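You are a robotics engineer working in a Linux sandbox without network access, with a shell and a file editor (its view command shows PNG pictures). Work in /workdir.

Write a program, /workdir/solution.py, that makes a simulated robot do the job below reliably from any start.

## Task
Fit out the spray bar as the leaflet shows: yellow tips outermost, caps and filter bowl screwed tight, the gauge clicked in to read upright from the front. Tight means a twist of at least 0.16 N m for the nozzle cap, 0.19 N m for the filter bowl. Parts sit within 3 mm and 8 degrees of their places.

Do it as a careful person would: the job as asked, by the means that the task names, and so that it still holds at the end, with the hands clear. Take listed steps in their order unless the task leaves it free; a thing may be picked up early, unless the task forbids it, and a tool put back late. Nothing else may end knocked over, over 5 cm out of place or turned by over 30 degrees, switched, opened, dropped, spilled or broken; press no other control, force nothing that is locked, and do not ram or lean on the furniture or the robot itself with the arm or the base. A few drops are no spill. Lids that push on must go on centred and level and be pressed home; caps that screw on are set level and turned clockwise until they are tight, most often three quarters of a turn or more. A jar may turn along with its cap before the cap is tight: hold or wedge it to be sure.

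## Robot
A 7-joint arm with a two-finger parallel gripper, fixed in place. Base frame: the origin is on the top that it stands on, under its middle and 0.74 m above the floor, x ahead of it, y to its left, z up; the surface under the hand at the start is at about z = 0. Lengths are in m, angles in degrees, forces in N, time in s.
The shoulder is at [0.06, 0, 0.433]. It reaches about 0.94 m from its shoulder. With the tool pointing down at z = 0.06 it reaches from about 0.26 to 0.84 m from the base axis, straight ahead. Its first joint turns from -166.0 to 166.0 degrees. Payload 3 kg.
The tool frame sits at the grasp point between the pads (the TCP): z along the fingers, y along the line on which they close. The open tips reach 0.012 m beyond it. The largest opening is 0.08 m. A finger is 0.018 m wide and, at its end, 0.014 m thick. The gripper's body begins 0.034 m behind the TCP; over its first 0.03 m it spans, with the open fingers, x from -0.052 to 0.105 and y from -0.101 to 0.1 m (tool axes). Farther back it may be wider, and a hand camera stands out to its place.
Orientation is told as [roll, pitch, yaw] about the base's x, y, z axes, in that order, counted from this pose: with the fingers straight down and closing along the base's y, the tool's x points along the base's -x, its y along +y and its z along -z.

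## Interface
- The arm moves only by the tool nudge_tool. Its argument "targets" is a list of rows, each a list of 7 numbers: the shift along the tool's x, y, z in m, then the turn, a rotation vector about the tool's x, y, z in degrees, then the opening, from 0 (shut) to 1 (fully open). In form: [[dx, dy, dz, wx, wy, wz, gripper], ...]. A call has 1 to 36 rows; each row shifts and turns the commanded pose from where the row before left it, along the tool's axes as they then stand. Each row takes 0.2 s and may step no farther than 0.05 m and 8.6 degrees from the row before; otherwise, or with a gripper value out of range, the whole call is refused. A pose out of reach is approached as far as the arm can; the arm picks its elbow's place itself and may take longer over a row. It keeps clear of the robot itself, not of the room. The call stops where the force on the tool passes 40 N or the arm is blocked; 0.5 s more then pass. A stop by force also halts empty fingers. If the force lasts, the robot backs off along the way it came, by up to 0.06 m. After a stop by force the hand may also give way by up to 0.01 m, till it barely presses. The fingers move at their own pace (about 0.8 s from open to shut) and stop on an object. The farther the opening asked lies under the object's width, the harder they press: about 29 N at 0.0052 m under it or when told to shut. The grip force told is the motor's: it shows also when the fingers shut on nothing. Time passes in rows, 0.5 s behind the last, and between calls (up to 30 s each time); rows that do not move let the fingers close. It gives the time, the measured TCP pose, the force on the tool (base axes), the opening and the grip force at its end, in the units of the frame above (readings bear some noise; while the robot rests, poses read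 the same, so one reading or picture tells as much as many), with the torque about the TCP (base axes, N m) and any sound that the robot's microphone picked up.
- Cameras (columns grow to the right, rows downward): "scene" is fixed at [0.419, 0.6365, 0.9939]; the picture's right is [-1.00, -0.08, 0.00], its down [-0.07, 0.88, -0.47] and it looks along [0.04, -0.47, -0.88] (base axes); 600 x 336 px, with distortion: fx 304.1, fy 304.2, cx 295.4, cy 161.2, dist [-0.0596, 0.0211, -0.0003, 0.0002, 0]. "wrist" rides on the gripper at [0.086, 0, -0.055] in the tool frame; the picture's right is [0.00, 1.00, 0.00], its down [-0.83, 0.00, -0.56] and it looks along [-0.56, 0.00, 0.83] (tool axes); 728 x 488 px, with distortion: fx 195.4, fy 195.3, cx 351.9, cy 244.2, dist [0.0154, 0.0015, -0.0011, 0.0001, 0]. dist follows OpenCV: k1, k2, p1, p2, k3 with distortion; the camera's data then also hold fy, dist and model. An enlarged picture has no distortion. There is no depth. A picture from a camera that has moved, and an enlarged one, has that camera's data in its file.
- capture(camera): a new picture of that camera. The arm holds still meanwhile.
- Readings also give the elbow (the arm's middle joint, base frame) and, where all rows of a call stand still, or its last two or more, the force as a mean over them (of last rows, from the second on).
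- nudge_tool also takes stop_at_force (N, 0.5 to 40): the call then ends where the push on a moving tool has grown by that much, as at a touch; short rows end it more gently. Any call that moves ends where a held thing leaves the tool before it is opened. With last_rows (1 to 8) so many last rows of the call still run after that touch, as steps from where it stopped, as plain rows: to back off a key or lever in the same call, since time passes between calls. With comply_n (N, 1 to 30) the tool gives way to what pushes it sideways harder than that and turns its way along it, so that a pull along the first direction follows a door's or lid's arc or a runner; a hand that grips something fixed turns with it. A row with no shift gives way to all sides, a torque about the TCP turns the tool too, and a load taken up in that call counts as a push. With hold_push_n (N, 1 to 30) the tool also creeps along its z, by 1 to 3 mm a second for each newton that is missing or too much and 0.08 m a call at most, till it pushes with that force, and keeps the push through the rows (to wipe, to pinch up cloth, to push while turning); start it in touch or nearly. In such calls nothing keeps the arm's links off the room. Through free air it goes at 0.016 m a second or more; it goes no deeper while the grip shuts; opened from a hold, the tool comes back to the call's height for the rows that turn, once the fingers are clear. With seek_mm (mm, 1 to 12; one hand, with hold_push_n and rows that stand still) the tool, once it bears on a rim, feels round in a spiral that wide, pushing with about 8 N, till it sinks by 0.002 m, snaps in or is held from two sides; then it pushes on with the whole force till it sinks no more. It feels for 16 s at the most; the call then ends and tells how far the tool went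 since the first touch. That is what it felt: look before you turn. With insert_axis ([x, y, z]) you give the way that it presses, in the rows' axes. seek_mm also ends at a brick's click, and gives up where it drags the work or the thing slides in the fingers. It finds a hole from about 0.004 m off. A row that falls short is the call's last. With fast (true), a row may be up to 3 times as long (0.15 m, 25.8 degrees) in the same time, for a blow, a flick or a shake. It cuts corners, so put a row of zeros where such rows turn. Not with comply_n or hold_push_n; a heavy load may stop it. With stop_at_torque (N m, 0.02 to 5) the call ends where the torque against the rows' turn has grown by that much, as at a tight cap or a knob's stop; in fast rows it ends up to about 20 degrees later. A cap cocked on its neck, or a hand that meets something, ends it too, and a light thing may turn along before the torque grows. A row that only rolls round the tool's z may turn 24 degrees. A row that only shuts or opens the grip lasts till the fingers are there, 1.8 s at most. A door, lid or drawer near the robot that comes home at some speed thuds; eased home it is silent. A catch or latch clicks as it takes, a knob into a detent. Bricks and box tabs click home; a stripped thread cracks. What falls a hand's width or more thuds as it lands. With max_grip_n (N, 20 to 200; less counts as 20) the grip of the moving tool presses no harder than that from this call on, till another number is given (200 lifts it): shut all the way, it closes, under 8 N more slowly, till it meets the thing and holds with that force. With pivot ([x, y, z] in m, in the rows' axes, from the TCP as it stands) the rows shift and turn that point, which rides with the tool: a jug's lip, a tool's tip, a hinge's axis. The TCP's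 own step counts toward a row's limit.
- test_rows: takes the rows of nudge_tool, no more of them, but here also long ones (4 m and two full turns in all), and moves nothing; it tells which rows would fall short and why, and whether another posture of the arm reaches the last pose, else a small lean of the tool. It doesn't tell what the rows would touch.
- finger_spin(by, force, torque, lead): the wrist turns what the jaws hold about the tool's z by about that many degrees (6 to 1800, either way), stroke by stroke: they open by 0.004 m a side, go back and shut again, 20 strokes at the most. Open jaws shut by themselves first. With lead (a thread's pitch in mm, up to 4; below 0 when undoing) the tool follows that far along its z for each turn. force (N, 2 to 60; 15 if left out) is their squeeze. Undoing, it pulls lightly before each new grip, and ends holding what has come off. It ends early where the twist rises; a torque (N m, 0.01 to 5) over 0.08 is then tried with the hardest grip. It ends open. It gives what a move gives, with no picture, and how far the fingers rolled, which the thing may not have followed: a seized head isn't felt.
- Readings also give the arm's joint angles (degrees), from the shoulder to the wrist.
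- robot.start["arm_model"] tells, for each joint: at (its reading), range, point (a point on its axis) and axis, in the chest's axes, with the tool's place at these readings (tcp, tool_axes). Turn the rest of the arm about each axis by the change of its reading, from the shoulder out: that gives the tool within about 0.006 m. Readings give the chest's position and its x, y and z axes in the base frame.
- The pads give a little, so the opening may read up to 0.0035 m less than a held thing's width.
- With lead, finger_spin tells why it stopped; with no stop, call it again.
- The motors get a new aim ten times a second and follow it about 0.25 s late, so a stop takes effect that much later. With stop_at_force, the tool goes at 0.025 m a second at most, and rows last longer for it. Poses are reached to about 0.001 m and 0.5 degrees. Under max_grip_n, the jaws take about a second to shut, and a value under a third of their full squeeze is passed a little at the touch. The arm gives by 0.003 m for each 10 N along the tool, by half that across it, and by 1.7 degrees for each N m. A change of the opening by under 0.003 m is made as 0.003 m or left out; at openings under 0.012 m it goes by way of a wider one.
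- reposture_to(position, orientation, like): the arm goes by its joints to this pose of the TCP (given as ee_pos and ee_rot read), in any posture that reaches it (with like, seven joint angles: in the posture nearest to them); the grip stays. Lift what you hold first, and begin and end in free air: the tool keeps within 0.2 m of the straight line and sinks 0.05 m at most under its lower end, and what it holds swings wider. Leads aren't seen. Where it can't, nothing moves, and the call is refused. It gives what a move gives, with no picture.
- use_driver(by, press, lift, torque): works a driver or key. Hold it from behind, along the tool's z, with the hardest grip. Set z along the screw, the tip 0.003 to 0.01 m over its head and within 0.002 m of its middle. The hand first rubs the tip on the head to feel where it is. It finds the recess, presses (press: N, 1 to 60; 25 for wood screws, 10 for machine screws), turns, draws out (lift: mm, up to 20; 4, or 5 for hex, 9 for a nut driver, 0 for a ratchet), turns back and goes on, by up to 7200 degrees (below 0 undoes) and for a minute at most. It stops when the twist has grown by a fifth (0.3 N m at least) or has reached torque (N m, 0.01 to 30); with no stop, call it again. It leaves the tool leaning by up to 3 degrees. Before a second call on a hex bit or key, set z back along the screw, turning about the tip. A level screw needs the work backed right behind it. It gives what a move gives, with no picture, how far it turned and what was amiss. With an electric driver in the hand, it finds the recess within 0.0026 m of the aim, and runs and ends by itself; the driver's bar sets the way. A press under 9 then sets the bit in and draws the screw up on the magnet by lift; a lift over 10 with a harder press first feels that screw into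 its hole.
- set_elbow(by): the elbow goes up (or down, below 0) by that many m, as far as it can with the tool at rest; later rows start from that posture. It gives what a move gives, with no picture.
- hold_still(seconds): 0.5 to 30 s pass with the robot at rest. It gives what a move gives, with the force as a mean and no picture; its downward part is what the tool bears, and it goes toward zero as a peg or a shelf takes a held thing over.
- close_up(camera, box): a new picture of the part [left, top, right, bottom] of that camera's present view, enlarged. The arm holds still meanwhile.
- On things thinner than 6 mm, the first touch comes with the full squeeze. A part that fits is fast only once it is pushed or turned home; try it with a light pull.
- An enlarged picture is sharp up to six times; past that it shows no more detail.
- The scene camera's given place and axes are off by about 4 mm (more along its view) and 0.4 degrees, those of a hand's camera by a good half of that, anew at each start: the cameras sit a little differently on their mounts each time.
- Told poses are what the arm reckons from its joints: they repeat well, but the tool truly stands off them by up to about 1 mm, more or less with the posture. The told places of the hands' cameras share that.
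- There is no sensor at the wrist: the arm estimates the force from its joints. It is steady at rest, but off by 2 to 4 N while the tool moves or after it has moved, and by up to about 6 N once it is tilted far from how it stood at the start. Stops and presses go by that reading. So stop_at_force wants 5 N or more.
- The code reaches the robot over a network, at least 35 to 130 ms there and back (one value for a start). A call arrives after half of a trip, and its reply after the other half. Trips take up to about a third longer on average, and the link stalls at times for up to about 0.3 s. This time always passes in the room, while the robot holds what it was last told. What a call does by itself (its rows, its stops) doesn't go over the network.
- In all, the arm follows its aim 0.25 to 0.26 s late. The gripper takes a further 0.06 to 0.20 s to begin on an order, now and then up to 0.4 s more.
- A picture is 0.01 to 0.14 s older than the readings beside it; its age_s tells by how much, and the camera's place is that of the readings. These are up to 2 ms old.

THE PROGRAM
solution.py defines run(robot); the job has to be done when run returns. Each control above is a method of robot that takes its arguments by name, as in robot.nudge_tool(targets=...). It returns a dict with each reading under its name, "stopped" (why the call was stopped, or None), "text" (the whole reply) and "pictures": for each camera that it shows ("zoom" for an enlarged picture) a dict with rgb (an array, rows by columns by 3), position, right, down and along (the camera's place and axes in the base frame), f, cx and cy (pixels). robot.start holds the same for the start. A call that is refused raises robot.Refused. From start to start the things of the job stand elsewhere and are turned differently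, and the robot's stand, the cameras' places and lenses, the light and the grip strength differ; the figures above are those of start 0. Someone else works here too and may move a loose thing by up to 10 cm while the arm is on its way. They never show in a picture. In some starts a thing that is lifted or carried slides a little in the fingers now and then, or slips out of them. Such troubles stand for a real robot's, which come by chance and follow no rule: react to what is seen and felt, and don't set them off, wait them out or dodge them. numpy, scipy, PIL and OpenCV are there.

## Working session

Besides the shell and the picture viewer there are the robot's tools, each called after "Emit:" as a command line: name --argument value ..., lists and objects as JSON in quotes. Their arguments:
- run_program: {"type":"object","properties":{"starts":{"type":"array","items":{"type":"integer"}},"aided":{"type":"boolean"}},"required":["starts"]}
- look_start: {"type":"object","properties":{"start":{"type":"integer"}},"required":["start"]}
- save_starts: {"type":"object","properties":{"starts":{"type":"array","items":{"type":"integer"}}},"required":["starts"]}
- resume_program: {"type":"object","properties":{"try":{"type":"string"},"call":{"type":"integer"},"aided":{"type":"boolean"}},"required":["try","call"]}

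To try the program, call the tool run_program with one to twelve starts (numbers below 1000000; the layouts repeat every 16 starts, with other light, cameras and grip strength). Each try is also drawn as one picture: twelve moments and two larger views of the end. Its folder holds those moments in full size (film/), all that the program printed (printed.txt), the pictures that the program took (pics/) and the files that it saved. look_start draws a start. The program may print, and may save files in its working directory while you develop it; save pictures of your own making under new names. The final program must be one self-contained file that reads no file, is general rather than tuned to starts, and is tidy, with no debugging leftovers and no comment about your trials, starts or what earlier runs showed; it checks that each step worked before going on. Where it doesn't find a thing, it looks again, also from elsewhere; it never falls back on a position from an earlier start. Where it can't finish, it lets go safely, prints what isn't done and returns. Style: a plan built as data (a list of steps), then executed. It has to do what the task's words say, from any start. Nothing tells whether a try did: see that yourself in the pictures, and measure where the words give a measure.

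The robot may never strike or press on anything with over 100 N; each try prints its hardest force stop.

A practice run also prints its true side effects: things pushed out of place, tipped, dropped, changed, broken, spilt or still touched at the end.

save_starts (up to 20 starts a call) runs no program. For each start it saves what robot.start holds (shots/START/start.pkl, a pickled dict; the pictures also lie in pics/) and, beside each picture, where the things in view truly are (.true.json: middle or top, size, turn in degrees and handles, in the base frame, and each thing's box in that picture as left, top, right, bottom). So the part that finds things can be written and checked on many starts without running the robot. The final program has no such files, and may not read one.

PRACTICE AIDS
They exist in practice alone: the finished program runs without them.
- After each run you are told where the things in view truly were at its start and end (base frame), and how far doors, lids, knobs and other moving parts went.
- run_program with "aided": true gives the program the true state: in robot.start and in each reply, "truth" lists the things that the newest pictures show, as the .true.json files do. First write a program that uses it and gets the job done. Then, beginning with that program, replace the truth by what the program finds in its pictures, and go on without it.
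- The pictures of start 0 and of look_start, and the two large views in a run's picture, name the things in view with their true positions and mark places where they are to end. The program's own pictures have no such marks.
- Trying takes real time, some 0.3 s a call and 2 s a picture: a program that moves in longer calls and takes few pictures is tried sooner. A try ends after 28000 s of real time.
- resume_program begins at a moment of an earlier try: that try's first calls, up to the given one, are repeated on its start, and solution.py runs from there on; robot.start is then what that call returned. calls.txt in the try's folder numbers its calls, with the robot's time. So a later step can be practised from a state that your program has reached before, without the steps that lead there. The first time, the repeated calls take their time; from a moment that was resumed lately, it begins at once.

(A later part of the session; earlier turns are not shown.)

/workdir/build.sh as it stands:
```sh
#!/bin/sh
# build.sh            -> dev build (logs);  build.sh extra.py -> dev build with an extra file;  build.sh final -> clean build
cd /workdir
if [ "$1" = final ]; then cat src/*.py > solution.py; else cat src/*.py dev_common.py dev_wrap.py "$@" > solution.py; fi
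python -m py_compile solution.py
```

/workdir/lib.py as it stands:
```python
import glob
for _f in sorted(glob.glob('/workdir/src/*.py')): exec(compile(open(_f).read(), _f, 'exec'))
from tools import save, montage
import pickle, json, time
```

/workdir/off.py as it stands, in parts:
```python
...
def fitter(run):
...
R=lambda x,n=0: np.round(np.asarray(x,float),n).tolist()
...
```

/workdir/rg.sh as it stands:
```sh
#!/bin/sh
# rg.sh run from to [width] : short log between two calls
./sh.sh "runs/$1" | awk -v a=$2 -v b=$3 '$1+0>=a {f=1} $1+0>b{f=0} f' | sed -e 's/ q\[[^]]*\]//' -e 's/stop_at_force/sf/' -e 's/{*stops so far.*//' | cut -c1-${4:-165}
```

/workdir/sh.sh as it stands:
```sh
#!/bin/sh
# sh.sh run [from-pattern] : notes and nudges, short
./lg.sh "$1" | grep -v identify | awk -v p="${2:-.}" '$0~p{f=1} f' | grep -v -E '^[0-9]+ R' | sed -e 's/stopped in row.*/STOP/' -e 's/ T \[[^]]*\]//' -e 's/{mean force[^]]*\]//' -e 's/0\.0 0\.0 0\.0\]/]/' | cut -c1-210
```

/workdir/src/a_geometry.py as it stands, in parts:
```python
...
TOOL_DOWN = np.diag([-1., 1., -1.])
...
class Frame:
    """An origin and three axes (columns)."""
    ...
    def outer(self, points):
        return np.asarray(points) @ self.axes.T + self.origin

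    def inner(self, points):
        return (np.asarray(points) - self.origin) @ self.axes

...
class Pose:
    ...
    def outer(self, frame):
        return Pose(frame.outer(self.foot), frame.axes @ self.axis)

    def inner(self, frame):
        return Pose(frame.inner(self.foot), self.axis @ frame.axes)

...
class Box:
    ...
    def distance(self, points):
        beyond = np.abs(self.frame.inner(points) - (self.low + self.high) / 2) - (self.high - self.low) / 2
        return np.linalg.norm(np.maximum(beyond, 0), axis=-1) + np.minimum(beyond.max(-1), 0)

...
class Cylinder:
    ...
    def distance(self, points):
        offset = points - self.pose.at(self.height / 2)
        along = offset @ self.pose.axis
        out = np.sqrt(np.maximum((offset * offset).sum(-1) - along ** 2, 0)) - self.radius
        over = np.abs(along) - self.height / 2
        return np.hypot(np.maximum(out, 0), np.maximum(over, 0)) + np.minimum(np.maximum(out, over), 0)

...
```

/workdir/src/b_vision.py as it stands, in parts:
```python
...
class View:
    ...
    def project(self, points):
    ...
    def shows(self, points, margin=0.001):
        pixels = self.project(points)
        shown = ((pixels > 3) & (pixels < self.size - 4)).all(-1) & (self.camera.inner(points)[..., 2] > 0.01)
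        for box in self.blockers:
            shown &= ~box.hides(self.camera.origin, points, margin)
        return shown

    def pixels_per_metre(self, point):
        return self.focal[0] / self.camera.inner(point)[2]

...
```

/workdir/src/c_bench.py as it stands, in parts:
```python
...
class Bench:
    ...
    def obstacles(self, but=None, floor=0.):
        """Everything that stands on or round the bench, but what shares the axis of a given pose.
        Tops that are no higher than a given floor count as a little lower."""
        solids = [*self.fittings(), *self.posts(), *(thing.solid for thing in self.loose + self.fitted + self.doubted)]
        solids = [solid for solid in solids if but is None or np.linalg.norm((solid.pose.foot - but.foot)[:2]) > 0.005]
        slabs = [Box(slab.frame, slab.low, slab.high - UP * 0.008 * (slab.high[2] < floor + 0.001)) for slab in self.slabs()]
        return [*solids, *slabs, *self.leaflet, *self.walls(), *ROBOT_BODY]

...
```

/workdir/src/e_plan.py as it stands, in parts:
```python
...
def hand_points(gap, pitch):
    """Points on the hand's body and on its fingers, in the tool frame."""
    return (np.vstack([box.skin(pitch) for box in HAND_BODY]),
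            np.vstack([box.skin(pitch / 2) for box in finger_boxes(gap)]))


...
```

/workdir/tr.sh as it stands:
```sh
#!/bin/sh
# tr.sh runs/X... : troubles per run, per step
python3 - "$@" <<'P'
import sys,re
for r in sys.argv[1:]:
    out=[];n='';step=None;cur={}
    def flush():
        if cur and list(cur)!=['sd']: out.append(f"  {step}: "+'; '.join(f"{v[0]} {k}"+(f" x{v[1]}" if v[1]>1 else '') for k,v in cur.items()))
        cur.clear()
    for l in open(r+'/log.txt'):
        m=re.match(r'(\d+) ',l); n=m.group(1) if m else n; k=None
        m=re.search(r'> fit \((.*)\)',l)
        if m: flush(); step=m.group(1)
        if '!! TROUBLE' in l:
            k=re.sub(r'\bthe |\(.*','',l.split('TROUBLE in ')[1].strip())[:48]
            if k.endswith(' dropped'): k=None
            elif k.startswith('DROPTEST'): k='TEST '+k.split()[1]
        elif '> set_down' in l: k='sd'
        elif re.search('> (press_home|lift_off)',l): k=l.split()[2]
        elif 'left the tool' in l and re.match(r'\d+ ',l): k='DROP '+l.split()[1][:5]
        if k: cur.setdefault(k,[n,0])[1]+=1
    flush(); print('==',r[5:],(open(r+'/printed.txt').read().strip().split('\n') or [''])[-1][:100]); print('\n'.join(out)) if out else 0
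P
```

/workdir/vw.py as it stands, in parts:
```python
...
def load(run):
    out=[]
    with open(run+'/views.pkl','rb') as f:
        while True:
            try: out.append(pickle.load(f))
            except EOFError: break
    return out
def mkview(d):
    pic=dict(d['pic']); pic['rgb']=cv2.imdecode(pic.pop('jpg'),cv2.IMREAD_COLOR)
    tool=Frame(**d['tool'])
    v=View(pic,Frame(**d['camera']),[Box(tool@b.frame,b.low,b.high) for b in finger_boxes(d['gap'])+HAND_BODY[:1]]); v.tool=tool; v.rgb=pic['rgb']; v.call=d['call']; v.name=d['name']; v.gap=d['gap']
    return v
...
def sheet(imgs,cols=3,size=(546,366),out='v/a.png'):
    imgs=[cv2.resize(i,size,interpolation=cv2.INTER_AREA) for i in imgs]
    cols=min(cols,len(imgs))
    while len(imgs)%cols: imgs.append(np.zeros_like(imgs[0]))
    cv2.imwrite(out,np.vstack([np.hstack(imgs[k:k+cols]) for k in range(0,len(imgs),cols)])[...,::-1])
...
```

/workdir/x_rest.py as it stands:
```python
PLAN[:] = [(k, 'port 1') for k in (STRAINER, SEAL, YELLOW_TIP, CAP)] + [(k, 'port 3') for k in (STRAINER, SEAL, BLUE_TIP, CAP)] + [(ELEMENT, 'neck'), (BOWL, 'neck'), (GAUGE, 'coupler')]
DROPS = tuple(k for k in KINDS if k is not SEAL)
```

```bash
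cd /workdir && ./rg.sh 045_start117 1807 1850 200 | head -40; ./rg.sh 045_start117 116 166 200 | head -50
```

```text
1807 n {2 [1.8 -0.4 -9.8 8.3 3.3 6.6] g 0.0} -> 2507.1 [0.3894 -0.0568 0.1388] [-9.7 12.3 -18.2] F [0.3 -0.6 1.2] gap 0.0146 28.3   {hardest press of base trunk or arm so far: 41 N 
  # !! TROUBLE in DROPTEST carry blue tip [389.4 -56.8 138.8]
1808 n {1 [0.0 0.0 0.0 ] g 23.6} -> 2508.1 [0.3893 -0.0568 0.1387] [-9.7 12.3 -18.2] F [0.3 -0.6 1.3] gap 0.0236 0.1    heard: thud hardest press of base trunk or arm so far: 41 N 
1809 n {1 [0.0 0.0 0.0 ] g 0.0} -> 2509.3 [0.3893 -0.0568 0.1387] [-9.7 12.3 -18.1] F [0.3 -0.5 1.4] gap 0.0 21.7    hardest press of base trunk or arm so far: 41 N 
  # locate SblueP[376.4 -48.3 86.0]->(P[376.8 -47.2 84.8]ax[-0.018 0.006 1.0] 0.234) TRUE seal d[0.4 0.1 -11.8] tilt 0 yaw -147.0
  # locate SblueP[376.4 -48.3 86.0]->(P[376.0 -47.1 85.0]ax[-0.031 -0.015 0.999] 0.241) TRUE seal d[1.3 0.2 -12.0] tilt 0 yaw -147.0
  # > press_home (blue tipP[376.4 -48.3 86.0])
1816 n {1 [0.0 0.0 0.0 ] g 0.0} -> 2516.3 [0.3762 -0.0482 0.1495] [-0.2 0.2 -9.9] F [0.5 -0.4 -0.1] gap 0.0 21.5    hardest press of base trunk or arm so far: 41 N 
1817 n {31 [0.0 0.0 36.6 ] g 0.0 sf: 12.0} -> 2523.2 [0.3769 -0.0485 0.1127] [0.1 -0.2 -9.9] F [0.9 -0.9 2.3] gap 0.0 21.8   {hardest press of base trunk or arm so far: 41 N 
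  # push_down (F[376.4 -48.3 118.0] h350.0 12) -> -0.0053 
1818 n {3 [0.0 0.0 -22.6 ] g 0.0} -> 2524.4 [0.3762 -0.0482 0.1349] [0.1 -0.1 -10.0] F [0.7 -0.1 0.5] gap 0.0 21.7   {hardest press of base trunk or arm so far: 41 N 
1819 n {1 [0.0 0.0 -14.0 ] g 0.0} -> 2525.2 [0.3765 -0.0482 0.149] [0.1 -0.2 -9.9] F [0.0 0.0 1.5] gap 0.0 21.9   {hardest press of base trunk or arm so far: 41 N 
  # !! TROUBLE in put the blue tip is not in its place
  # > recover ()
1820 hold_still {seconds: 2.0} -> 2527.8 [0.3766 -0.0482 0.149] [0.0 -0.2 -9.9] F [0.1 0.1 1.6] gap 0.0 22.3    hardest press of base trunk or arm so far: 41 N 
  # > look_at ([0.377 -0.048 0.149] 0.22)
1822 n {1 [0.0 0.0 0.0 ] g 80.0} -> 2531.4 [0.4161 -0.054 0.2196] [0.0 15.0 -8.7] F [0.1 0.5 0.9] gap 0.0801 0.1    hardest press of base trunk or arm so far: 41 N 
  # notice 1 2 2 1 3 1 1 1
  # > inspect (port 3)
  # locate SdarkP[376.4 -48.3 82.0]->(P[376.1 -47.3 83.1]ax[-0.032 0.001 0.999] 1) TRUE seal d[1.1 0.3 -4.6] tilt 0 yaw -147.0
  # > search (blue tip)
  # > look_at ([0.383 0.002 0.0] 0.24)
1831 n {1 [0.0 0.0 0.0 ] g 80.0} -> 2540.9 [0.42 0.0026 0.2399] [0.2 14.9 0.6] F [-0.9 0.0 1.9] gap 0.0801 0.0    hardest press of base trunk or arm so far: 41 N 
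  # notice 1 2 2 1 3 1 1 1
  # > look_at ([0.229 -0.191 0.0] 0.24)
1841 n {1 [0.0 0.0 0.0 ] g 80.0} -> 2550.6 [0.2991 -0.2696 0.2396] [-0.1 14.9 -48.5] F [1.4 0.4 1.0] gap 0.0801 0.1    hardest press of base trunk or arm so far: 41 N 
  # notice 1 2 2 2 3 1 1 1
  # !! TROUBLE in choose the hand has no way to the blue tip
  # > recover ()
1848 hold_still {seconds: 2.0} -> 2587.5 [0.2991 -0.2696 0.2397] [-0.1 14.9 -48.5] F [1.5 0.4 1.1] gap 0.0801 0.1    hardest press of base trunk or arm so far: 41 N 
  # > look_at ([0.299 -0.27 0.24] 0.22)
1850 n {1 [0.0 0.0 0.0 ] g 80.0} -> 2589.3 [0.2993 -0.2695 0.2199] [-0.1 14.9 -48.5] F [1.3 -0.6 1.4] gap 0.0801 0.1    hardest press of base trunk or arm so far: 41 N 
  # notice 1 2 2 1 3 1 1 1
  # > inspect (port 3)
  # locate SdarkP[376.4 -48.3 82.0]->(P[376.1 -47.0 83.1]ax[-0.035 0.001 0.999] 1) TRUE seal d[1.1 -0.0 -4.6] tilt 0 yaw -147.0
  # > search (blue tip)
  # > look_at ([0.406 -0.006 0.0] 0.24)
116 n {3 [-0.9 0.3 -9.9 -4.2 -15.0 5.7] g 0.0} -> 109.4 [0.486 -0.0028 0.1398] [5.3 -14.8 -32.4] F [0.0 -0.7 2.6] gap 0.0196 27.9    
  # !! TROUBLE in DROPTEST carry strainer [486.0 -2.8 139.8]
117 n {1 [0.0 0.0 0.0 ] g 29.0} -> 110.4 [0.4859 -0.0028 0.1396] [5.2 -14.8 -32.3] F [0.3 -0.2 2.7] gap 0.0296 0.0    heard: thud} 
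118 n {1 [0.0 0.0 0.0 ] g 0.0} -> 111.6 [0.4869 -0.0021 0.1395] [5.2 -14.8 -32.3] F [-0.4 -0.1 2.7] gap 0.0 21.8   } 
  # !! TROUBLE in put dropped
  # > recover ()
119 hold_still {seconds: 2.0} -> 114.2 [0.4869 -0.0021 0.1395] [5.2 -14.8 -32.3] F [-0.4 -0.1 2.6] gap 0.0 21.5   } 
  # > look_at ([0.487 -0.002 0.14] 0.22)
121 n {1 [0.0 0.0 0.0 ] g 80.0} -> 118.1 [0.4871 -0.0018 0.2198] [0.0 14.9 -0.5] F [-2.7 -1.3 -0.5] gap 0.0796 0.1   } 
  # notice 4 4 2 2 4 1 1 1
  # > inspect (port 1)
  # > search (strainer)
  # choose (strainer port 1) -> (strainerP[567.2 -38.7 6.2]ax[-0.015 -0.985 0.174] Way(ASKEW at [564.0 -61.4 19.8] h293 l-0 hov[-10.0 -5.0 66.0] c-3.63)) 27.1s
  # > take (strainerP[567.2 -38.7 6.2]ax[-0.015 -0.985 0.174] Way(ASKEW at [564.0 -61.4 19.8] h293 l-0 hov[-10.0 -5.0 66.0] c-3.63))
126 n {1 [0.0 0.0 0.0 ] g 38.0} -> 149.3 [0.4871 -0.0017 0.2198] [0.0 14.9 -0.5] F [-2.6 -1.3 -0.7] gap 0.0377 0.1   } 
  # notice 4 4 2 2 4 1 1 1
  # locate SredP[567.2 -38.7 6.2]ax[-0.015 -0.985 0.174]->(P[568.1 -39.6 4.1]ax[-0.013 -0.987 0.162] 0.987) TRUE strainer d[-0.8 1.8 2.4] tilt 80 yaw -174.0
132 n {1 [-0.1 -0.1 -0.0 ] g 38.0} -> 154.8 [0.5537 -0.066 0.0859] [9.4 0.3 -67.0] F [-0.5 -0.1 2.5] gap 0.0377 0.0    
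133 n {7 [-0.0 0.0 66.7 ] g 38.0 sf: 10} -> 158.4 [0.564 -0.0618 0.0257] [9.9 0.1 -66.9] F [-1.3 0.7 3.9] gap 0.0377 0.0 STOP
134 n {4 [-0.2 0.5 -60.7 ] g 38.0} -> 159.8 [0.5541 -0.0664 0.0856] [9.4 0.1 -67.0] F [-2.2 1.0 0.3] gap 0.0377 0.1    
  # !! TROUBLE in take the hand met something on its way to the strainer
  # > recover ()
135 hold_still {seconds: 2.0} -> 162.4 [0.5542 -0.066 0.0855] [9.4 0.1 -66.9] F [-2.3 1.2 0.6] gap 0.0377 0.1   } 
  # > look_at ([0.554 -0.066 0.086] 0.22)
137 n {1 [0.0 0.0 0.0 ] g 80.0} -> 165.8 [0.5545 -0.0659 0.2197] [0.0 15.2 -7.7] F [-1.2 0.9 -2.6] gap 0.0801 0.1   } 
  # notice 4 4 2 2 4 1 1 1
  # > inspect (port 1)
  # > search (strainer)
  # choose (strainer port 1) -> (strainerP[567.1 -38.9 6.2]ax[-0.015 -0.985 0.174] Way(ASKEW at [565.1 -64.0 19.8] h119 l-46 hov[0.0 0.0 66.0] c-1.00)) 29.7s
  # > take (strainerP[567.1 -38.9 6.2]ax[-0.015 -0.985 0.174] Way(ASKEW at [565.1 -64.0 19.8] h119 l-46 hov[0.0 0.0 66.0] c-1.00))
140 n {1 [0.0 0.0 0.0 ] g 38.0} -> 198.3 [0.5545 -0.0659 0.2196] [0.0 15.2 -7.7] F [-1.1 1.1 -2.4] gap 0.0376 0.0   } 
  # notice 4 4 2 2 4 1 1 1
  # locate SredP[567.1 -38.9 6.2]ax[-0.015 -0.985 0.174]->(P[566.5 -37.1 3.7]ax[-0.007 -0.982 0.19] 0.981) TRUE strainer d[0.6 -0.7 2.3] tilt 80 yaw -174.0
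147 n {1 [-0.9 -0.3 -0.9 ] g 38.0} -> 207.1 [0.5645 -0.063 0.0854] [-6.8 46.2 114.1] F [-0.7 1.7 1.5] gap 0.0376 0.0    
148 n {7 [-47.5 5.4 45.2 ] g 38.0 sf: 10} -> 211.2 [0.5697 -0.062 0.0398] [-7.3 46.2 113.7] F [-0.7 -0.3 0.7] gap 0.0376 0.1 STOP
149 n {3 [33.1 -4.0 -31.4 ] g 38.0} -> 212.5 [0.569 -0.0617 0.0859] [-7.3 46.2 113.7] F [-1.5 -0.8 2.0] gap 0.0376 0.0   {hardest press of base trunk or arm so far: 41 N 
  # !! TROUBLE in take the hand met something on its way to the strainer
  # > recover ()
150 hold_still {seconds: 2.0} -> 215.1 [0.5692 -0.0617 0.0857] [-7.3 46.2 113.7] F [-1.7 -0.6 2.0] gap 0.0376 0.1    hardest press of base trunk or arm so far: 41 N 
  # > look_at ([0.569 -0.062 0.086] 0.22)
154 n {1 [0.0 0.0 0.0 ] g 80.0} -> 222.5 [0.5694 -0.0619 0.2197] [-0.1 15.1 -7.0] F [-0.8 0.3 0.6] gap 0.0799 0.1    hardest press of base trunk or arm so far: 41 N 
  # notice 4 4 2 2 4 1 1 1
  # > inspect (port 1)
  # > search (strainer)
  # choose (strainer port 1) -> (strainerP[566.8 -37.6 6.2]ax[-0.015 -0.985 0.174] Way(ASKEW at [565.2 -60.6 19.9] h295 l1 hov[-9.0 -3.0 66.0] c-4.13)) 29.8s
  # > take (strainerP[566.8 -37.6 6.2]ax[-0.015 -0.985 0.174] Way(ASKEW at [565.2 -60.6 19.9] h295 l1 hov[-9.0 -3.0 66.0] c-4.13))
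157 n {1 [0.0 0.0 0.0 ] g 38.0} -> 255.1 [0.5694 -0.0619 0.2197] [-0.1 15.1 -7.0] F [-0.8 0.4 0.6] gap 0.0377 0.1    hardest press of base trunk or arm so far: 41 N 
  # notice 4 4 2 2 4 1 1 1
  # locate SredP[566.8 -37.6 6.2]ax[-0.015 -0.985 0.174]->(P[567.8 -39.3 4.0]ax[-0.003 -0.988 0.154] 0.987) TRUE strainer d[-0.8 1.5 2.6] tilt 80 yaw -174.0
163 n {1 [-0.7 -0.2 -0.0 ] g 38.0} -> 260.6 [0.5561 -0.0651 0.0859] [8.6 -0.6 -64.7] F [0.1 1.7 0.1] gap 0.0377 0.0   {hardest press of base trunk or arm so far: 41 N 
```

```bash
cd /workdir && cat > t1.py <<'E'
from off import *
from vw import *
f=fitter('runs/045_start117'); b=f.bench
def at(p,rpy,gap):
    fr=Frame(np.array(p),Rotation.from_euler('xyz',rpy,degrees=True).as_matrix()@TOOL_DOWN)
    body,fing=hand_points(gap,.004)
    for nm,pts in (('body',body),('fing',fing)):
        P=fr.outer(pts); L=sorted(((o.distance(P).min(),i) for i,o in enumerate(b.obstacles())))[:3]
        for d,i in L:
            o=b.obstacles()[i]; k=o.distance(P).argmin()
            print(nm,R(d*1e3,1),type(o).__name__,R((o.pose.foot if hasattr(o,'pose') else o.frame.outer((o.low+o.high)/2))*1e3),'pt',R(pts[k]*1e3),'bar',R(b.bar.inner(P[k])*1e3))
at([0.564,-0.0618,0.0257],[9.9,.1,-66.9],.0377)
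print(R(b.bar.inner([.567,-.038,0])*1e3))
for c in (128,130): pass
E
python t1.py; python vw.py runs/045_start117 129 131 1843 1845 -g
```

```text
body 1.6 Cylinder [477.0, -78.0, -1.0] pt [21.0, -93.0, -34.0] bar [164.0, 86.0, 43.0]
body 5.6 Box [539.0, -238.0, 133.0] pt [-21.0, 93.0, -34.0] bar [9.0, 193.0, 75.0]
body 20.9 Cylinder [468.0, 43.0, 0.0] pt [110.0, -15.0, -63.0] bar [64.0, 31.0, 86.0]
fing 5.3 Box [539.0, -238.0, 133.0] pt [-9.0, 33.0, 12.0] bar [52.0, 163.0, 20.0]
fing 14.7 Box [552.0, -251.0, 2.0] pt [-9.0, 19.0, 12.0] bar [65.0, 158.0, 17.0]
fing 26.7 Cylinder [477.0, -78.0, -1.0] pt [11.0, -46.0, -29.0] bar [124.0, 113.0, 46.0]
[62.0, 127.0, 0.0]
```

View /workdir/v/a.png

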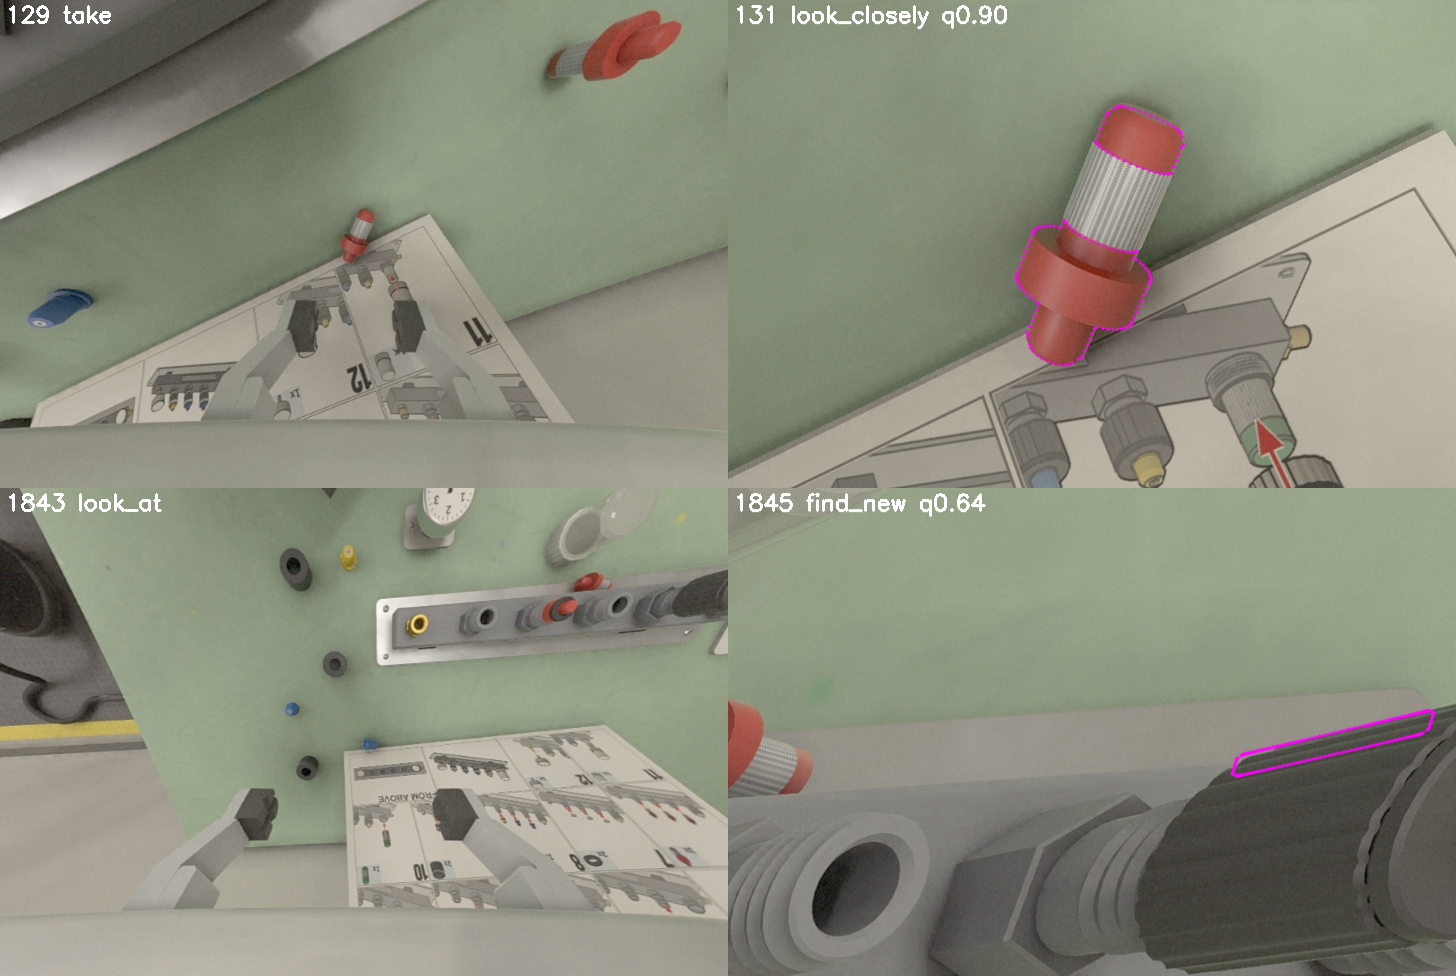

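```bash
cd /workdir && ./build.sh x_drop.py x_rest.py
```

```text
(no output)
```

Emit:
run_program --starts '[122,118,121,123]' --aided true

```text
start 122: the program ran to its end; ended at 2161 s after 1505 calls; force stops 0; side effects: sb element on the floor; picture: runs/046_start122/film.png
truly, at the start (base frame, m): nozzle strainer middle [0.743, -0.449, 0.022], turned -61.0 degrees; nozzle strainer middle [0.606, -0.387, 0.022], turned 64.0 degrees; nozzle seal middle [0.792, -0.284, 0.017], turned 180.0 degrees; nozzle strainer middle [0.612, -0.194, 0.022], turned -22.0 degrees; nozzle seal middle [0.747, -0.284, 0.017], turned 180.0 degrees; nozzle seal middle [0.702, -0.284, 0.017], turned 180.0 degrees; filter element middle [0.674, -0.03, 0.028], turned -37.0 degrees; nozzle cap middle [0.25, -0.423, 0.014], turned -148.0 degrees; nozzle cap middle [0.098, -0.216, 0.014], turned 155.0 degrees; nozzle cap middle [0.125, -0.33, 0.014], turned -25.0 degrees; nozzle cap middle [0.026, -0.371, 0.014], turned 177.0 degrees; filter bowl middle [0.467, -0.186, 0.023], turned -2.0 degrees; pressure gauge middle [0.275, -0.19, 0.031], turned 180.0 degrees
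truly, at the end (base frame, m): nozzle strainer middle [0.743, -0.449, 0.022], turned -61.0 degrees; nozzle seal middle [0.837, -0.284, 0.017], turned 180.0 degrees; yellow spray tip middle [0.513, -0.3, 0.097], turned -115.0 degrees; nozzle seal middle [0.792, -0.284, 0.017], turned 180.0 degrees; blue spray tip middle [-0.041, -0.241, 0.011], turned -35.0 degrees; blue spray tip middle [0.383, -0.3, 0.097], turned 76.0 degrees; nozzle strainer middle [0.881, -0.231, 0.022], turned 148.0 degrees; yellow spray tip middle [0.018, -0.213, 0.011], turned 149.0 degrees; nozzle cap middle [0.513, -0.3, 0.08], turned -135.0 degrees; nozzle cap middle [0.098, -0.216, 0.014], turned 155.0 degrees; nozzle cap middle [0.383, -0.3, 0.079], turned -98.0 degrees; nozzle cap middle [0.026, -0.371, 0.014], turned 177.0 degrees; filter bowl middle [0.467, -0.179, 0.023], turned 81.0 degrees; pressure gauge middle [0.25, -0.3, 0.072], turned 179.0 degrees; leaflet middle [0.432, -0.572, 0.133], turned -179.0 degrees
FAILED filter element neck no filter element was found

start 118: the program ran to its end; ended at 3274 s after 2504 calls; force stops 0; side effects: none; picture: runs/046_start118/film.png
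truly, at the start (base frame, m): nozzle strainer middle [0.547, 0.235, 0.022], turned 130.0 degrees; nozzle seal middle [0.687, 0.286, 0.017], turned -135.0 degrees; yellow spray tip middle [0.195, -0.272, 0.011], turned -142.0 degrees; nozzle strainer middle [0.643, 0.074, 0.022], turned -176.0 degrees; nozzle seal middle [0.655, 0.254, 0.017], turned -135.0 degrees; blue spray tip middle [0.195, -0.345, 0.011], turned -145.0 degrees; nozzle strainer middle [0.761, 0.135, 0.022], turned -120.0 degrees; nozzle seal middle [0.623, 0.222, 0.017], turned -135.0 degrees; blue spray tip middle [0.222, -0.235, 0.011], turned 138.0 degrees; nozzle strainer middle [0.46, 0.295, 0.022], turned -17.0 degrees; nozzle seal middle [0.591, 0.19, 0.017], turned -135.0 degrees; yellow spray tip middle [0.081, -0.258, 0.011], turned 71.0 degrees; filter element middle [0.788, 0.342, 0.028], turned 129.0 degrees; nozzle cap middle [0.167, -0.136, 0.014], turned -112.0 degrees; nozzle cap middle [0.1, -0.197, 0.014], turned -157.0 degrees; nozzle cap middle [0.307, -0.229, 0.014], turned -134.0 degrees
truly, at the end (base frame, m): nozzle seal middle [0.687, 0.286, 0.017], turned -135.0 degrees; yellow spray tip middle [0.469, 0.046, 0.097], turned -119.0 degrees; nozzle strainer middle [0.469, 0.045, 0.072], turned -1.0 degrees; nozzle seal middle [0.655, 0.253, 0.017], turned -137.0 degrees; blue spray tip middle [0.195, -0.345, 0.011], turned -145.0 degrees; nozzle strainer middle [0.761, 0.135, 0.022], turned -120.0 degrees; blue spray tip middle [0.376, -0.047, 0.097], turned -136.0 degrees; nozzle strainer middle [0.46, 0.295, 0.022], turned -17.0 degrees; yellow spray tip middle [0.081, -0.258, 0.011], turned 71.0 degrees; filter element middle [0.521, 0.097, 0.072], turned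 71.0 degrees; nozzle cap middle [0.167, -0.136, 0.014], turned -112.0 degrees; nozzle cap middle [0.1, -0.197, 0.014], turned -157.0 degrees; nozzle cap middle [0.368, -0.267, 0.021], turned -109.0 degrees; nozzle cap middle [0.377, -0.047, 0.079], turned 131.0 degrees; filter bowl middle [0.521, 0.097, 0.082], turned 9.0 degrees; pressure gauge middle [0.283, -0.141, 0.072], turned -134.0 degrees
FAILED cap port 1 no cap was found

start 121: the program ran to its end; ended at 1795 s after 1085 calls; force stops 1, the hardest at 40 N; side effects: none; picture: runs/046_start121/film.png
truly, at the start (base frame, m): nozzle strainer middle [0.562, 0.015, 0.022], turned -172.0 degrees; nozzle seal middle [0.687, 0.286, 0.017], turned -135.0 degrees; yellow spray tip middle [0.145, -0.215, 0.011], turned -107.0 degrees; nozzle strainer middle [0.496, 0.184, 0.022], turned -135.0 degrees; nozzle seal middle [0.655, 0.254, 0.017], turned -135.0 degrees; blue spray tip middle [0.054, -0.31, 0.011], turned -116.0 degrees; nozzle strainer middle [0.392, 0.255, 0.022], turned 125.0 degrees; nozzle seal middle [0.623, 0.222, 0.017], turned -135.0 degrees; blue spray tip middle [0.219, -0.161, 0.011], turned -128.0 degrees; nozzle strainer middle [0.46, -0.102, 0.022], turned 36.0 degrees; nozzle seal middle [0.591, 0.19, 0.017], turned -135.0 degrees; yellow spray tip middle [0.083, -0.177, 0.011], turned -139.0 degrees; filter element middle [0.731, 0.378, 0.028], turned -35.0 degrees; nozzle cap middle [0.149, -0.141, 0.014], turned -107.0 degrees; nozzle cap middle [0.173, -0.297, 0.014], turned -156.0 degrees; nozzle cap middle [0.331, -0.297, 0.014], turned -145.0 degrees
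truly, at the end (base frame, m): nozzle seal middle [0.686, 0.285, 0.017], turned -134.0 degrees; yellow spray tip middle [0.469, 0.045, 0.097], turned -87.0 degrees; nozzle seal middle [0.655, 0.254, 0.017], turned -135.0 degrees; blue spray tip middle [0.377, -0.047, 0.097], turned 106.0 degrees; nozzle strainer middle [0.392, 0.255, 0.022], turned 125.0 degrees; blue spray tip middle [0.219, -0.161, 0.011], turned -128.0 degrees; nozzle strainer middle [0.458, -0.068, 0.01], turned 143.0 degrees; yellow spray tip middle [0.083, -0.177, 0.011], turned -139.0 degrees; filter element middle [0.522, 0.098, 0.072], turned 130.0 degrees; nozzle cap middle [0.149, -0.141, 0.014], turned -107.0 degrees; nozzle cap middle [0.173, -0.297, 0.014], turned -156.0 degrees; nozzle cap middle [0.469, 0.045, 0.079], turned 8.0 degrees; nozzle cap middle [0.377, -0.047, 0.079], turned 59.0 degrees; filter bowl middle [0.521, 0.097, 0.082], turned -96.0 degrees; pressure gauge middle [0.283, -0.141, 0.072], turned -135.0 degrees; leaflet middle [0.659, -0.135, 0.133], turned -136.0 degrees

start 123: the program ran to its end; ended at 2129 s after 1330 calls; force stops 0; side effects: none; picture: runs/046_start123/film.png
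truly, at the start (base frame, m): nozzle strainer middle [0.756, 0.093, 0.022], turned -15.0 degrees; nozzle seal middle [0.722, 0.321, 0.017], turned -135.0 degrees; yellow spray tip middle [0.189, -0.066, 0.011], turned -116.0 degrees; nozzle strainer middle [0.85, 0.276, 0.022], turned 82.0 degrees; nozzle seal middle [0.69, 0.289, 0.017], turned -135.0 degrees; blue spray tip middle [0.237, -0.312, 0.011], turned -126.0 degrees; nozzle strainer middle [0.42, 0.363, 0.022], turned -125.0 degrees; nozzle seal middle [0.659, 0.257, 0.017], turned -135.0 degrees; blue spray tip middle [0.242, -0.078, 0.011], turned -117.0 degrees; nozzle strainer middle [0.311, 0.069, 0.022], turned 27.0 degrees; nozzle seal middle [0.627, 0.225, 0.017], turned -135.0 degrees; yellow spray tip middle [0.148, -0.261, 0.011], turned -132.0 degrees; filter element middle [0.499, -0.107, 0.028], turned 117.0 degrees; nozzle cap middle [0.304, -0.176, 0.014], turned -160.0 degrees; nozzle cap middle [0.158, -0.141, 0.014], turned -105.0 degrees; nozzle cap middle [0.276, -0.246, 0.014], turned -132.0 degrees
truly, at the end (base frame, m): nozzle seal middle [0.722, 0.321, 0.017], turned -135.0 degrees; yellow spray tip middle [0.189, -0.066, 0.011], turned -116.0 degrees; nozzle strainer middle [0.85, 0.276, 0.022], turned 82.0 degrees; nozzle seal middle [0.69, 0.289, 0.017], turned -135.0 degrees; blue spray tip middle [0.412, -0.013, 0.097], turned 48.0 degrees; nozzle strainer middle [0.42, 0.363, 0.022], turned -125.0 degrees; nozzle seal middle [0.659, 0.257, 0.017], turned -135.0 degrees; blue spray tip middle [0.242, -0.078, 0.011], turned -117.0 degrees; nozzle strainer middle [0.367, 0.031, 0.01], turned -40.0 degrees; yellow spray tip middle [0.148, -0.261, 0.011], turned -132.0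 degrees; filter element middle [0.557, 0.133, 0.072], turned 38.0 degrees; nozzle cap middle [0.412, -0.012, 0.079], turned 67.0 degrees; nozzle cap middle [0.158, -0.141, 0.014], turned -105.0 degrees; nozzle cap middle [0.276, -0.246, 0.014], turned -132.0 degrees; nozzle cap middle [0.347, -0.328, 0.014], turned -139.0 degrees; filter bowl middle [0.556, 0.132, 0.082], turned -58.0 degrees
FAILED strainer port 1 the hand has no way to the strainer
```

```bash
cd /workdir; ./tr.sh runs/046_* | cut -c1-260; for r in runs/046_*; do grep -o "hardest press of base trunk or arm so far: [0-9]* N" $r/log.txt | tail -1; done
```

```text
== 046_start118 FAILED cap port 1 no cap was found
  strainer port 1: 133 TEST carry; 156 sd
  yellow tip port 1: 254 TEST carry; 279 sd
  cap port 1: 348 TEST lift; 451 search no cap was found x8; 1091 FAILED cap no cap was found
  strainer port 3: 1111 TEST carry; 1137 sd
  blue tip port 3: 1237 TEST carry
  cap port 3: 1307 TEST carry
  filter element neck: 1392 TEST carry
  filter bowl neck: 1464 sd x2; 1466 TEST carry; 1586 search no filter bowl was found x3
  gauge coupler: 1946 measure_load gauge was not seen in fingers; 1947 sd x2; 1948 TEST lift; 1991 take gauge is no longer where it was x4; 2216 search no gauge was found x2; 2393 take way to gauge is not free
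== 046_start121 
  strainer port 1: 132 TEST carry; 165 sd
  yellow tip port 1: 268 TEST carry; 298 sd
  cap port 1: 367 TEST carry; 395 sd x2
  strainer port 3: 499 TEST lift
  blue tip port 3: 596 TEST carry; 621 sd
  cap port 3: 687 TEST carry; 713 sd x2
  filter element neck: 815 TEST lift
  filter bowl neck: 887 sd; 889 TEST carry
  gauge coupler: 955 TEST lift; 988 sd x2
== 046_start122 FAILED filter element neck no filter element was found
  strainer port 1: 140 TEST carry; 165 sd
  yellow tip port 1: 262 TEST lift; 287 sd
  cap port 1: 358 TEST carry; 388 sd x2
  strainer port 3: 494 TEST carry; 522 sd; 549 take hand met something on its way to strainer
  blue tip port 3: 646 TEST carry; 671 sd
  cap port 3: 738 TEST carry
  filter element neck: 808 TEST carry; 881 search no filter element was found x8; 1376 FAILED filter element no filter element was foun
  gauge coupler: 1396 TEST carry; 1427 sd x2
== 046_start123 FAILED strainer port 1 the hand has no way to the strainer
  strainer port 1: 115 TEST carry; 125 choose hand has no way to strainer x8; 614 FAILED strainer hand has no way to strainer
  strainer port 3: 635 TEST carry
  blue tip port 3: 736 take blue tip is no longer where it was; 766 TEST carry; 784 take way to blue tip is not free; 811 sd
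  cap port 3: 882 TEST carry; 908 sd x2; 930 take cap is no longer where it was
  filter element neck: 1050 TEST carry; 1077 measure_load filter element was not seen in fing; 1078 sd
  filter bowl neck: 1144 sd x2; 1147 TEST carry
  gauge coupler: 1249 sd x2; 1250 TEST lift
```

```bash
cd /workdir && ./rg.sh 046_start118 345 400 170 | grep -v "^[0-9]" | head -30; python - <<'E'
from vw import *
D=load('runs/046_start118'); imgs=[]
p=np.array([.368,-.267,.021])
for d in D:
    if 'pic' in d and 350<d['call']<470:
        v=mkview(d)
        if v.shows(p[None])[0]:
            x,y=v.project(p); print(d['call'],d['name'],round(x),round(y),round(v.pixels_per_metre(p)))
            if len(imgs)<6:
                im=(255*(v.rgb/255.)**.6).astype(np.uint8); cv2.circle(im,(int(x),int(y)),int(.03*v.pixels_per_metre(p)),(255,0,255),1); cv2.putText(im,str(d['call']),(5,22),0,.75,(255,255,255),2); imgs.append(im)
sheet(imgs,3,(485,325))
E
```

```text
  # measure_load like 0.96 d[0.3 -0.4 0.4] P[-0.3 -0.0 21.4]ax[-0.0 -0.0 -1.0] lean 0.0 tilt 0.0 TRUE cap d[0.4 -0.1 -0.3] tilt 0 yaw -137.0
  # way_to_socket (port 1) -> Way(at [467.8 44.6 86.9] h10 l0 hov[0.0 0.0 58.0] c0.01) 
  # > put (port 1 Way(at [467.8 44.6 86.9] h10 l0 hov[0.0 0.0 58.0] c0.01))
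  # !! TROUBLE in DROPTEST lift cap [308.1 -226.7 102.3]
  # !! TROUBLE in put dropped
  # > recover ()
  # > look_at ([0.308 -0.226 0.102] 0.22)
  # notice 3 3 1 2 3 1 1 1
  # > inspect (cap port 1)
  # locate SdarkP[468.1 44.7 65.5]->(P[468.2 45.2 64.7]ax[-0.004 -0.021 1.0] 0.144) TRUE seal d[0.9 0.1 5.3] tilt 0 yaw -132.0
  # locate SdarkP[468.1 44.7 77.5]->(P[472.0 48.8 76.4]ax[0.007 -0.01 1.0] 0.153) TRUE tip d[-3.1 -2.7 6.6] tilt 0 yaw -119.0
  # locate SdarkP[468.1 44.7 89.5]->(P[470.2 42.9 89.5] 0.106) TRUE tip d[-1.2 3.0 -6.5] tilt 0 yaw -119.0
  # locate SdarkP[468.1 44.7 101.5]->(P[469.0 46.3 100.0]ax[-0.007 -0.004 1.0] 0.125) TRUE tip d[0.1 -0.2 -17.0] tilt 0 yaw -119.0
  # locate SyellowP[468.1 44.7 86.0]->(P[468.7 45.3 86.8]ax[-0.011 -0.002 1.0] 1) TRUE tip d[0.4 0.7 -0.8] tilt 0 yaw -119.0
  # > search (cap)
  # > look_at ([0.39 -0.006 0.0] 0.24)
  # notice 3 3 1 2 3 1 1 1
  # > look_at ([0.543 0.166 0.0] 0.24)
  # notice 3 3 1 2 3 1 1 1
  # > look_at ([0.605 -0.167 0.0] 0.24)
  # notice 3 3 1 2 3 1 1 1
  # > look_at ([0.357 0.311 0.0] 0.24)
  # notice 3 3 1 2 3 1 1 1
  # > look_at ([0.204 0.179 0.0] 0.24)
  # notice 3 3 1 2 3 1 1 1
  # > look_at ([0.753 -0.083 0.0] 0.24)
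355 look_at 358 257 668
361 find_new 368 290 4000
376 look_at 166 189 698
378 find_new 400 270 4209
392 look_at 223 135 761
394 find_new 380 271 4599
406 look_at 160 91 810
408 find_new 382 277 4797
412 look_at 385 250 629
416 find_new 372 283 3762
420 look_at 384 168 724
422 find_new 371 280 4337
449 look_at 513 72 827
451 find_new 377 305 4826
456 look_at 528 63 900
458 find_new 382 305 4812
```

View /workdir/v/a.png

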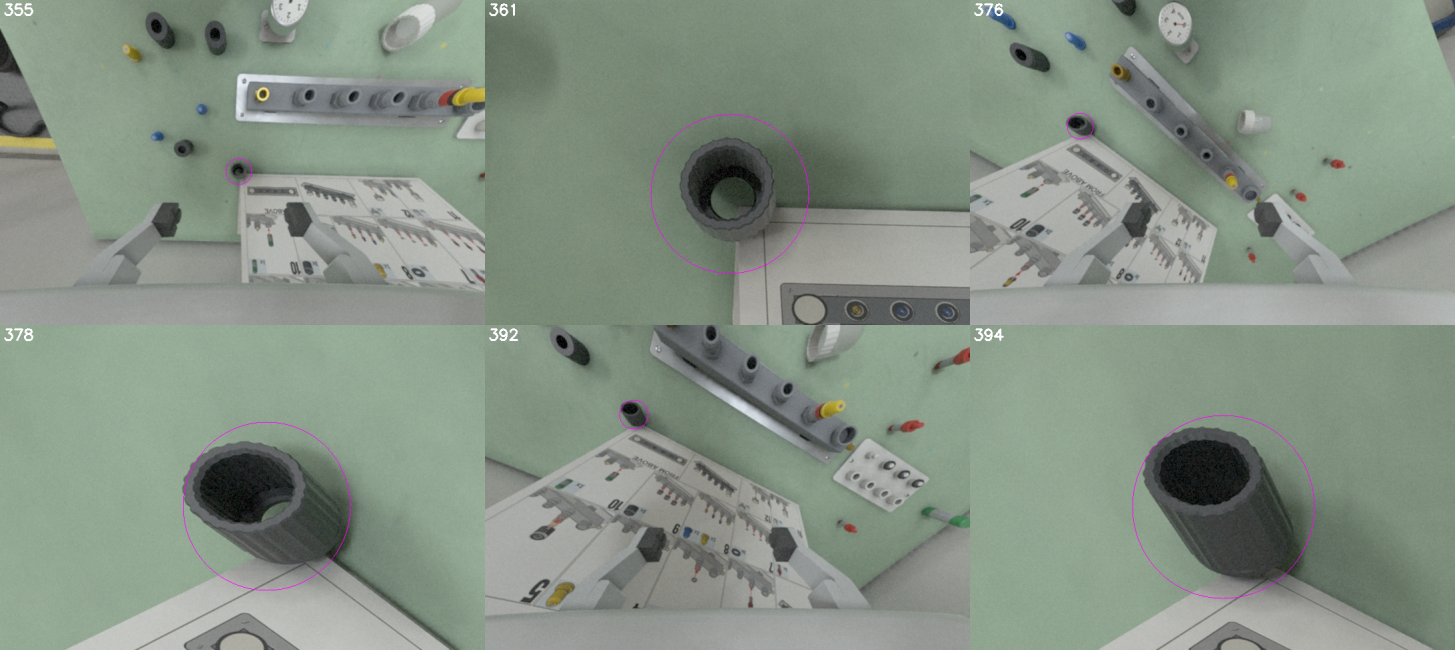

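```bash
cd /workdir && ./rg.sh 046_start118 1464 2420 150 | grep -v "^[0-9]" | grep -v "notice\|look_at\|recover\|locate Spale\|inspect\|locate Sgreen\|Syellow.*P\[28[23]" | cut -c1-175 | head -70
```

```text
  # !! TROUBLE in DROPTEST carry filter bowl [398.9 153.9 132.2]
  # !! TROUBLE in lower dropped
  # > search (filter bowl)
  # !! TROUBLE in search no filter bowl was found
  # > search (filter bowl)
  # !! TROUBLE in search no filter bowl was found
  # > search (filter bowl)
  # !! TROUBLE in search no filter bowl was found
  # > search (filter bowl)
  # choose (filter bowl neck) -> (filter bowlP[201.3 56.4 24.1]ax[0.994 0.096 -0.045] Way(at [242.9 60.4 25.2] h186 l32 hov[34.0 3.0 58.0] c0.42)) 
  # > take (filter bowlP[201.3 56.4 24.1]ax[0.994 0.096 -0.045] Way(at [242.9 60.4 25.2] h186 l32 hov[34.0 3.0 58.0] c0.42))
  # measure_load like 0.67 d[-0.5 -0.3 0.2] P[-34.5 -0.0 23.5]ax[0.859 -0.0 -0.511] lean -59.2 tilt 91.2 TRUE bowl d[-0.5 -0.2 0.5] tilt 93 yaw -127.0
  # way_to_socket (neck) -> None 
  # > set_down ()
  # > lower (Way(at [342.2 141.3 41.7] h30 l-59 hov[0.0 0.0 72.0] c0.02) [0.34 0.14 0.0])
  # measure_load like 1.00 d[-0.6 0.1 0.3] P[-34.5 -0.0 23.5]ax[0.859 -0.0 -0.511] lean -59.2 tilt 0.3 TRUE bowl d[0.4 0.9 -0.6] tilt 2 yaw -154.0
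  # > search (filter bowl)
  # choose (filter bowl neck) -> (filter bowlP[340.3 140.1 0.0] Way(at [340.3 140.1 43.4] h30 l-0 hov[0.0 0.0 72.0] c0.37)) 3.7s
  # > take (filter bowlP[340.3 140.1 0.0] Way(at [340.3 140.1 43.4] h30 l-0 hov[0.0 0.0 72.0] c0.37))
  # measure_load like 0.84 d[-0.2 0.0 0.5] P[0.3 0.0 43.4]ax[-0.002 -0.0 -1.0] lean 0.1 tilt 0.1 TRUE none
  # way_to_socket (neck) -> Way(at [521.0 97.3 94.9] h10 l0 hov[30.0 5.0 64.0] c0.03) 
  # > put (neck Way(at [521.0 97.3 94.9] h10 l0 hov[30.0 5.0 64.0] c0.03))
  # measure_load like 0.68 d[-0.2 0.2 0.3] P[0.3 0.0 43.4]ax[-0.002 -0.0 -1.0] lean 0.1 tilt 0.1 TRUE none
  # push_down (F[520.6 96.9 94.9] h10.0 7) -> 0.00901 
  # > screw ()
  # > fit (gauge coupler)
  # > search (gauge)
  # choose (gauge coupler) -> (gaugeP[222.1 -45.8 7.2] Way(at [223.7 -46.4 50.1] h340 l-30 hov[22.0 -8.0 65.0] c0.89)) 6.2s
  # > take (gaugeP[222.1 -45.8 7.2] Way(at [223.7 -46.4 50.1] h340 l-30 hov[22.0 -8.0 65.0] c0.89))
  # locate SyellowP[222.1 -45.8 7.2]->(P[222.2 -46.0 6.8] 1) TRUE gauge d[0.8 0.0 0.2] tilt 0 yaw -135.0
  # locate SyellowP[222.2 -46.0 6.8]->(P[222.3 -46.0 6.9] 1) TRUE gauge d[0.7 -0.0 0.1] tilt 0 yaw -135.0
  # !! TROUBLE in measure_load the gauge was not seen in the fingers
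  # way_to_socket (coupler) -> None 
  # > set_down ()
  # > lower (Way(at [341.7 141.0 42.8] h30 l-30 hov[0.0 0.0 72.0] c0.02) [0.34 0.14 0.0])
  # !! TROUBLE in DROPTEST lift gauge [246.3 -54.5 124.9]
  # !! TROUBLE in lower dropped
  # > search (gauge)
  # choose (gauge coupler) -> (gaugeP[235.6 -48.4 14.3]ax[0.328 -0.812 0.483] Way(ASKEW at [250.6 -89.2 41.8] h125 l29 hov[1.0 -24.0 58.0] c-10.97)) 4
  # > take (gaugeP[235.6 -48.4 14.3]ax[0.328 -0.812 0.483] Way(ASKEW at [250.6 -89.2 41.8] h125 l29 hov[1.0 -24.0 58.0] c-10.97))
  # locate SyellowP[235.6 -48.4 14.3]ax[0.328 -0.812 0.483]->(P[239.7 -52.3 12.3]ax[0.338 -0.829 0.446] 0.375) TRUE gauge d[-3.8 4.2 -3.0] tilt 62 yaw
  # !! TROUBLE in take the gauge is no longer where it was
  # > search (gauge)
  # choose (gauge coupler) -> (gaugeP[236.9 -48.5 14.8]ax[0.304 -0.828 0.471] Way(ASKEW at [251.3 -90.5 41.1] h121 l17 hov[-4.0 -15.0 57.0] c-10.84)) 
  # > take (gaugeP[236.9 -48.5 14.8]ax[0.304 -0.828 0.471] Way(ASKEW at [251.3 -90.5 41.1] h121 l17 hov[-4.0 -15.0 57.0] c-10.84))
  # locate SyellowP[236.9 -48.5 14.8]ax[0.304 -0.828 0.471]->(P[236.9 -53.5 14.8]ax[0.304 -0.828 0.471] 0.496) TRUE gauge d[-0.2 5.4 -6.1] tilt 62 yaw
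  # !! TROUBLE in take the gauge is no longer where it was
  # > search (gauge)
  # choose (gauge coupler) -> (gaugeP[237.2 -48.3 15.0]ax[0.27 -0.843 0.466] Way(ASKEW at [250.7 -90.8 40.3] h121 l18 hov[-4.0 -16.0 57.0] c-10.62)) 4
  # > take (gaugeP[237.2 -48.3 15.0]ax[0.27 -0.843 0.466] Way(ASKEW at [250.7 -90.8 40.3] h121 l18 hov[-4.0 -16.0 57.0] c-10.62))
  # locate SyellowP[237.2 -48.3 15.0]ax[0.27 -0.843 0.466]->(P[238.4 -53.1 15.0]ax[0.27 -0.843 0.466] 0.465) TRUE gauge d[-0.9 5.3 -6.2] tilt 62 yaw -
  # !! TROUBLE in take the gauge is no longer where it was
  # > search (gauge)
  # !! TROUBLE in search no gauge was found
  # > search (gauge)
  # !! TROUBLE in search no gauge was found
  # > search (gauge)
  # choose (gauge coupler) -> (gaugeP[236.4 -48.9 10.3]ax[0.348 -0.775 0.528] Way(at [250.7 -80.7 35.0] h294 l-8 hov[0.0 0.0 62.0] c2.32)) 5.0s
  # > take (gaugeP[236.4 -48.9 10.3]ax[0.348 -0.775 0.528] Way(at [250.7 -80.7 35.0] h294 l-8 hov[0.0 0.0 62.0] c2.32))
  # locate SyellowP[236.4 -48.9 10.3]ax[0.348 -0.775 0.528]->(P[234.9 -48.7 9.0]ax[0.336 -0.818 0.467] 1) TRUE gauge d[1.0 0.4 -0.2] tilt 62 yaw -135.
  # !! TROUBLE in take the way to the gauge is not free
  # > search (gauge)
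  # choose (gauge coupler) -> (gaugeP[234.9 -48.7 15.0]ax[0.336 -0.818 0.467] Way(ASKEW at [249.8 -88.1 40.8] h123 l16 hov[-4.0 -15.0 57.0] c-10.95)) 
  # > take (gaugeP[234.9 -48.7 15.0]ax[0.336 -0.818 0.467] Way(ASKEW at [249.8 -88.1 40.8] h123 l16 hov[-4.0 -15.0 57.0] c-10.95))
  # locate SyellowP[234.9 -48.7 15.0]ax[0.336 -0.818 0.467]->(P[240.4 -48.4 14.5]ax[0.237 -0.876 0.42] 0.468) TRUE gauge d[-2.0 1.4 -4.6] tilt 62 yaw 
  # !! TROUBLE in take the gauge is no longer where it was
  # > search (gauge)
```

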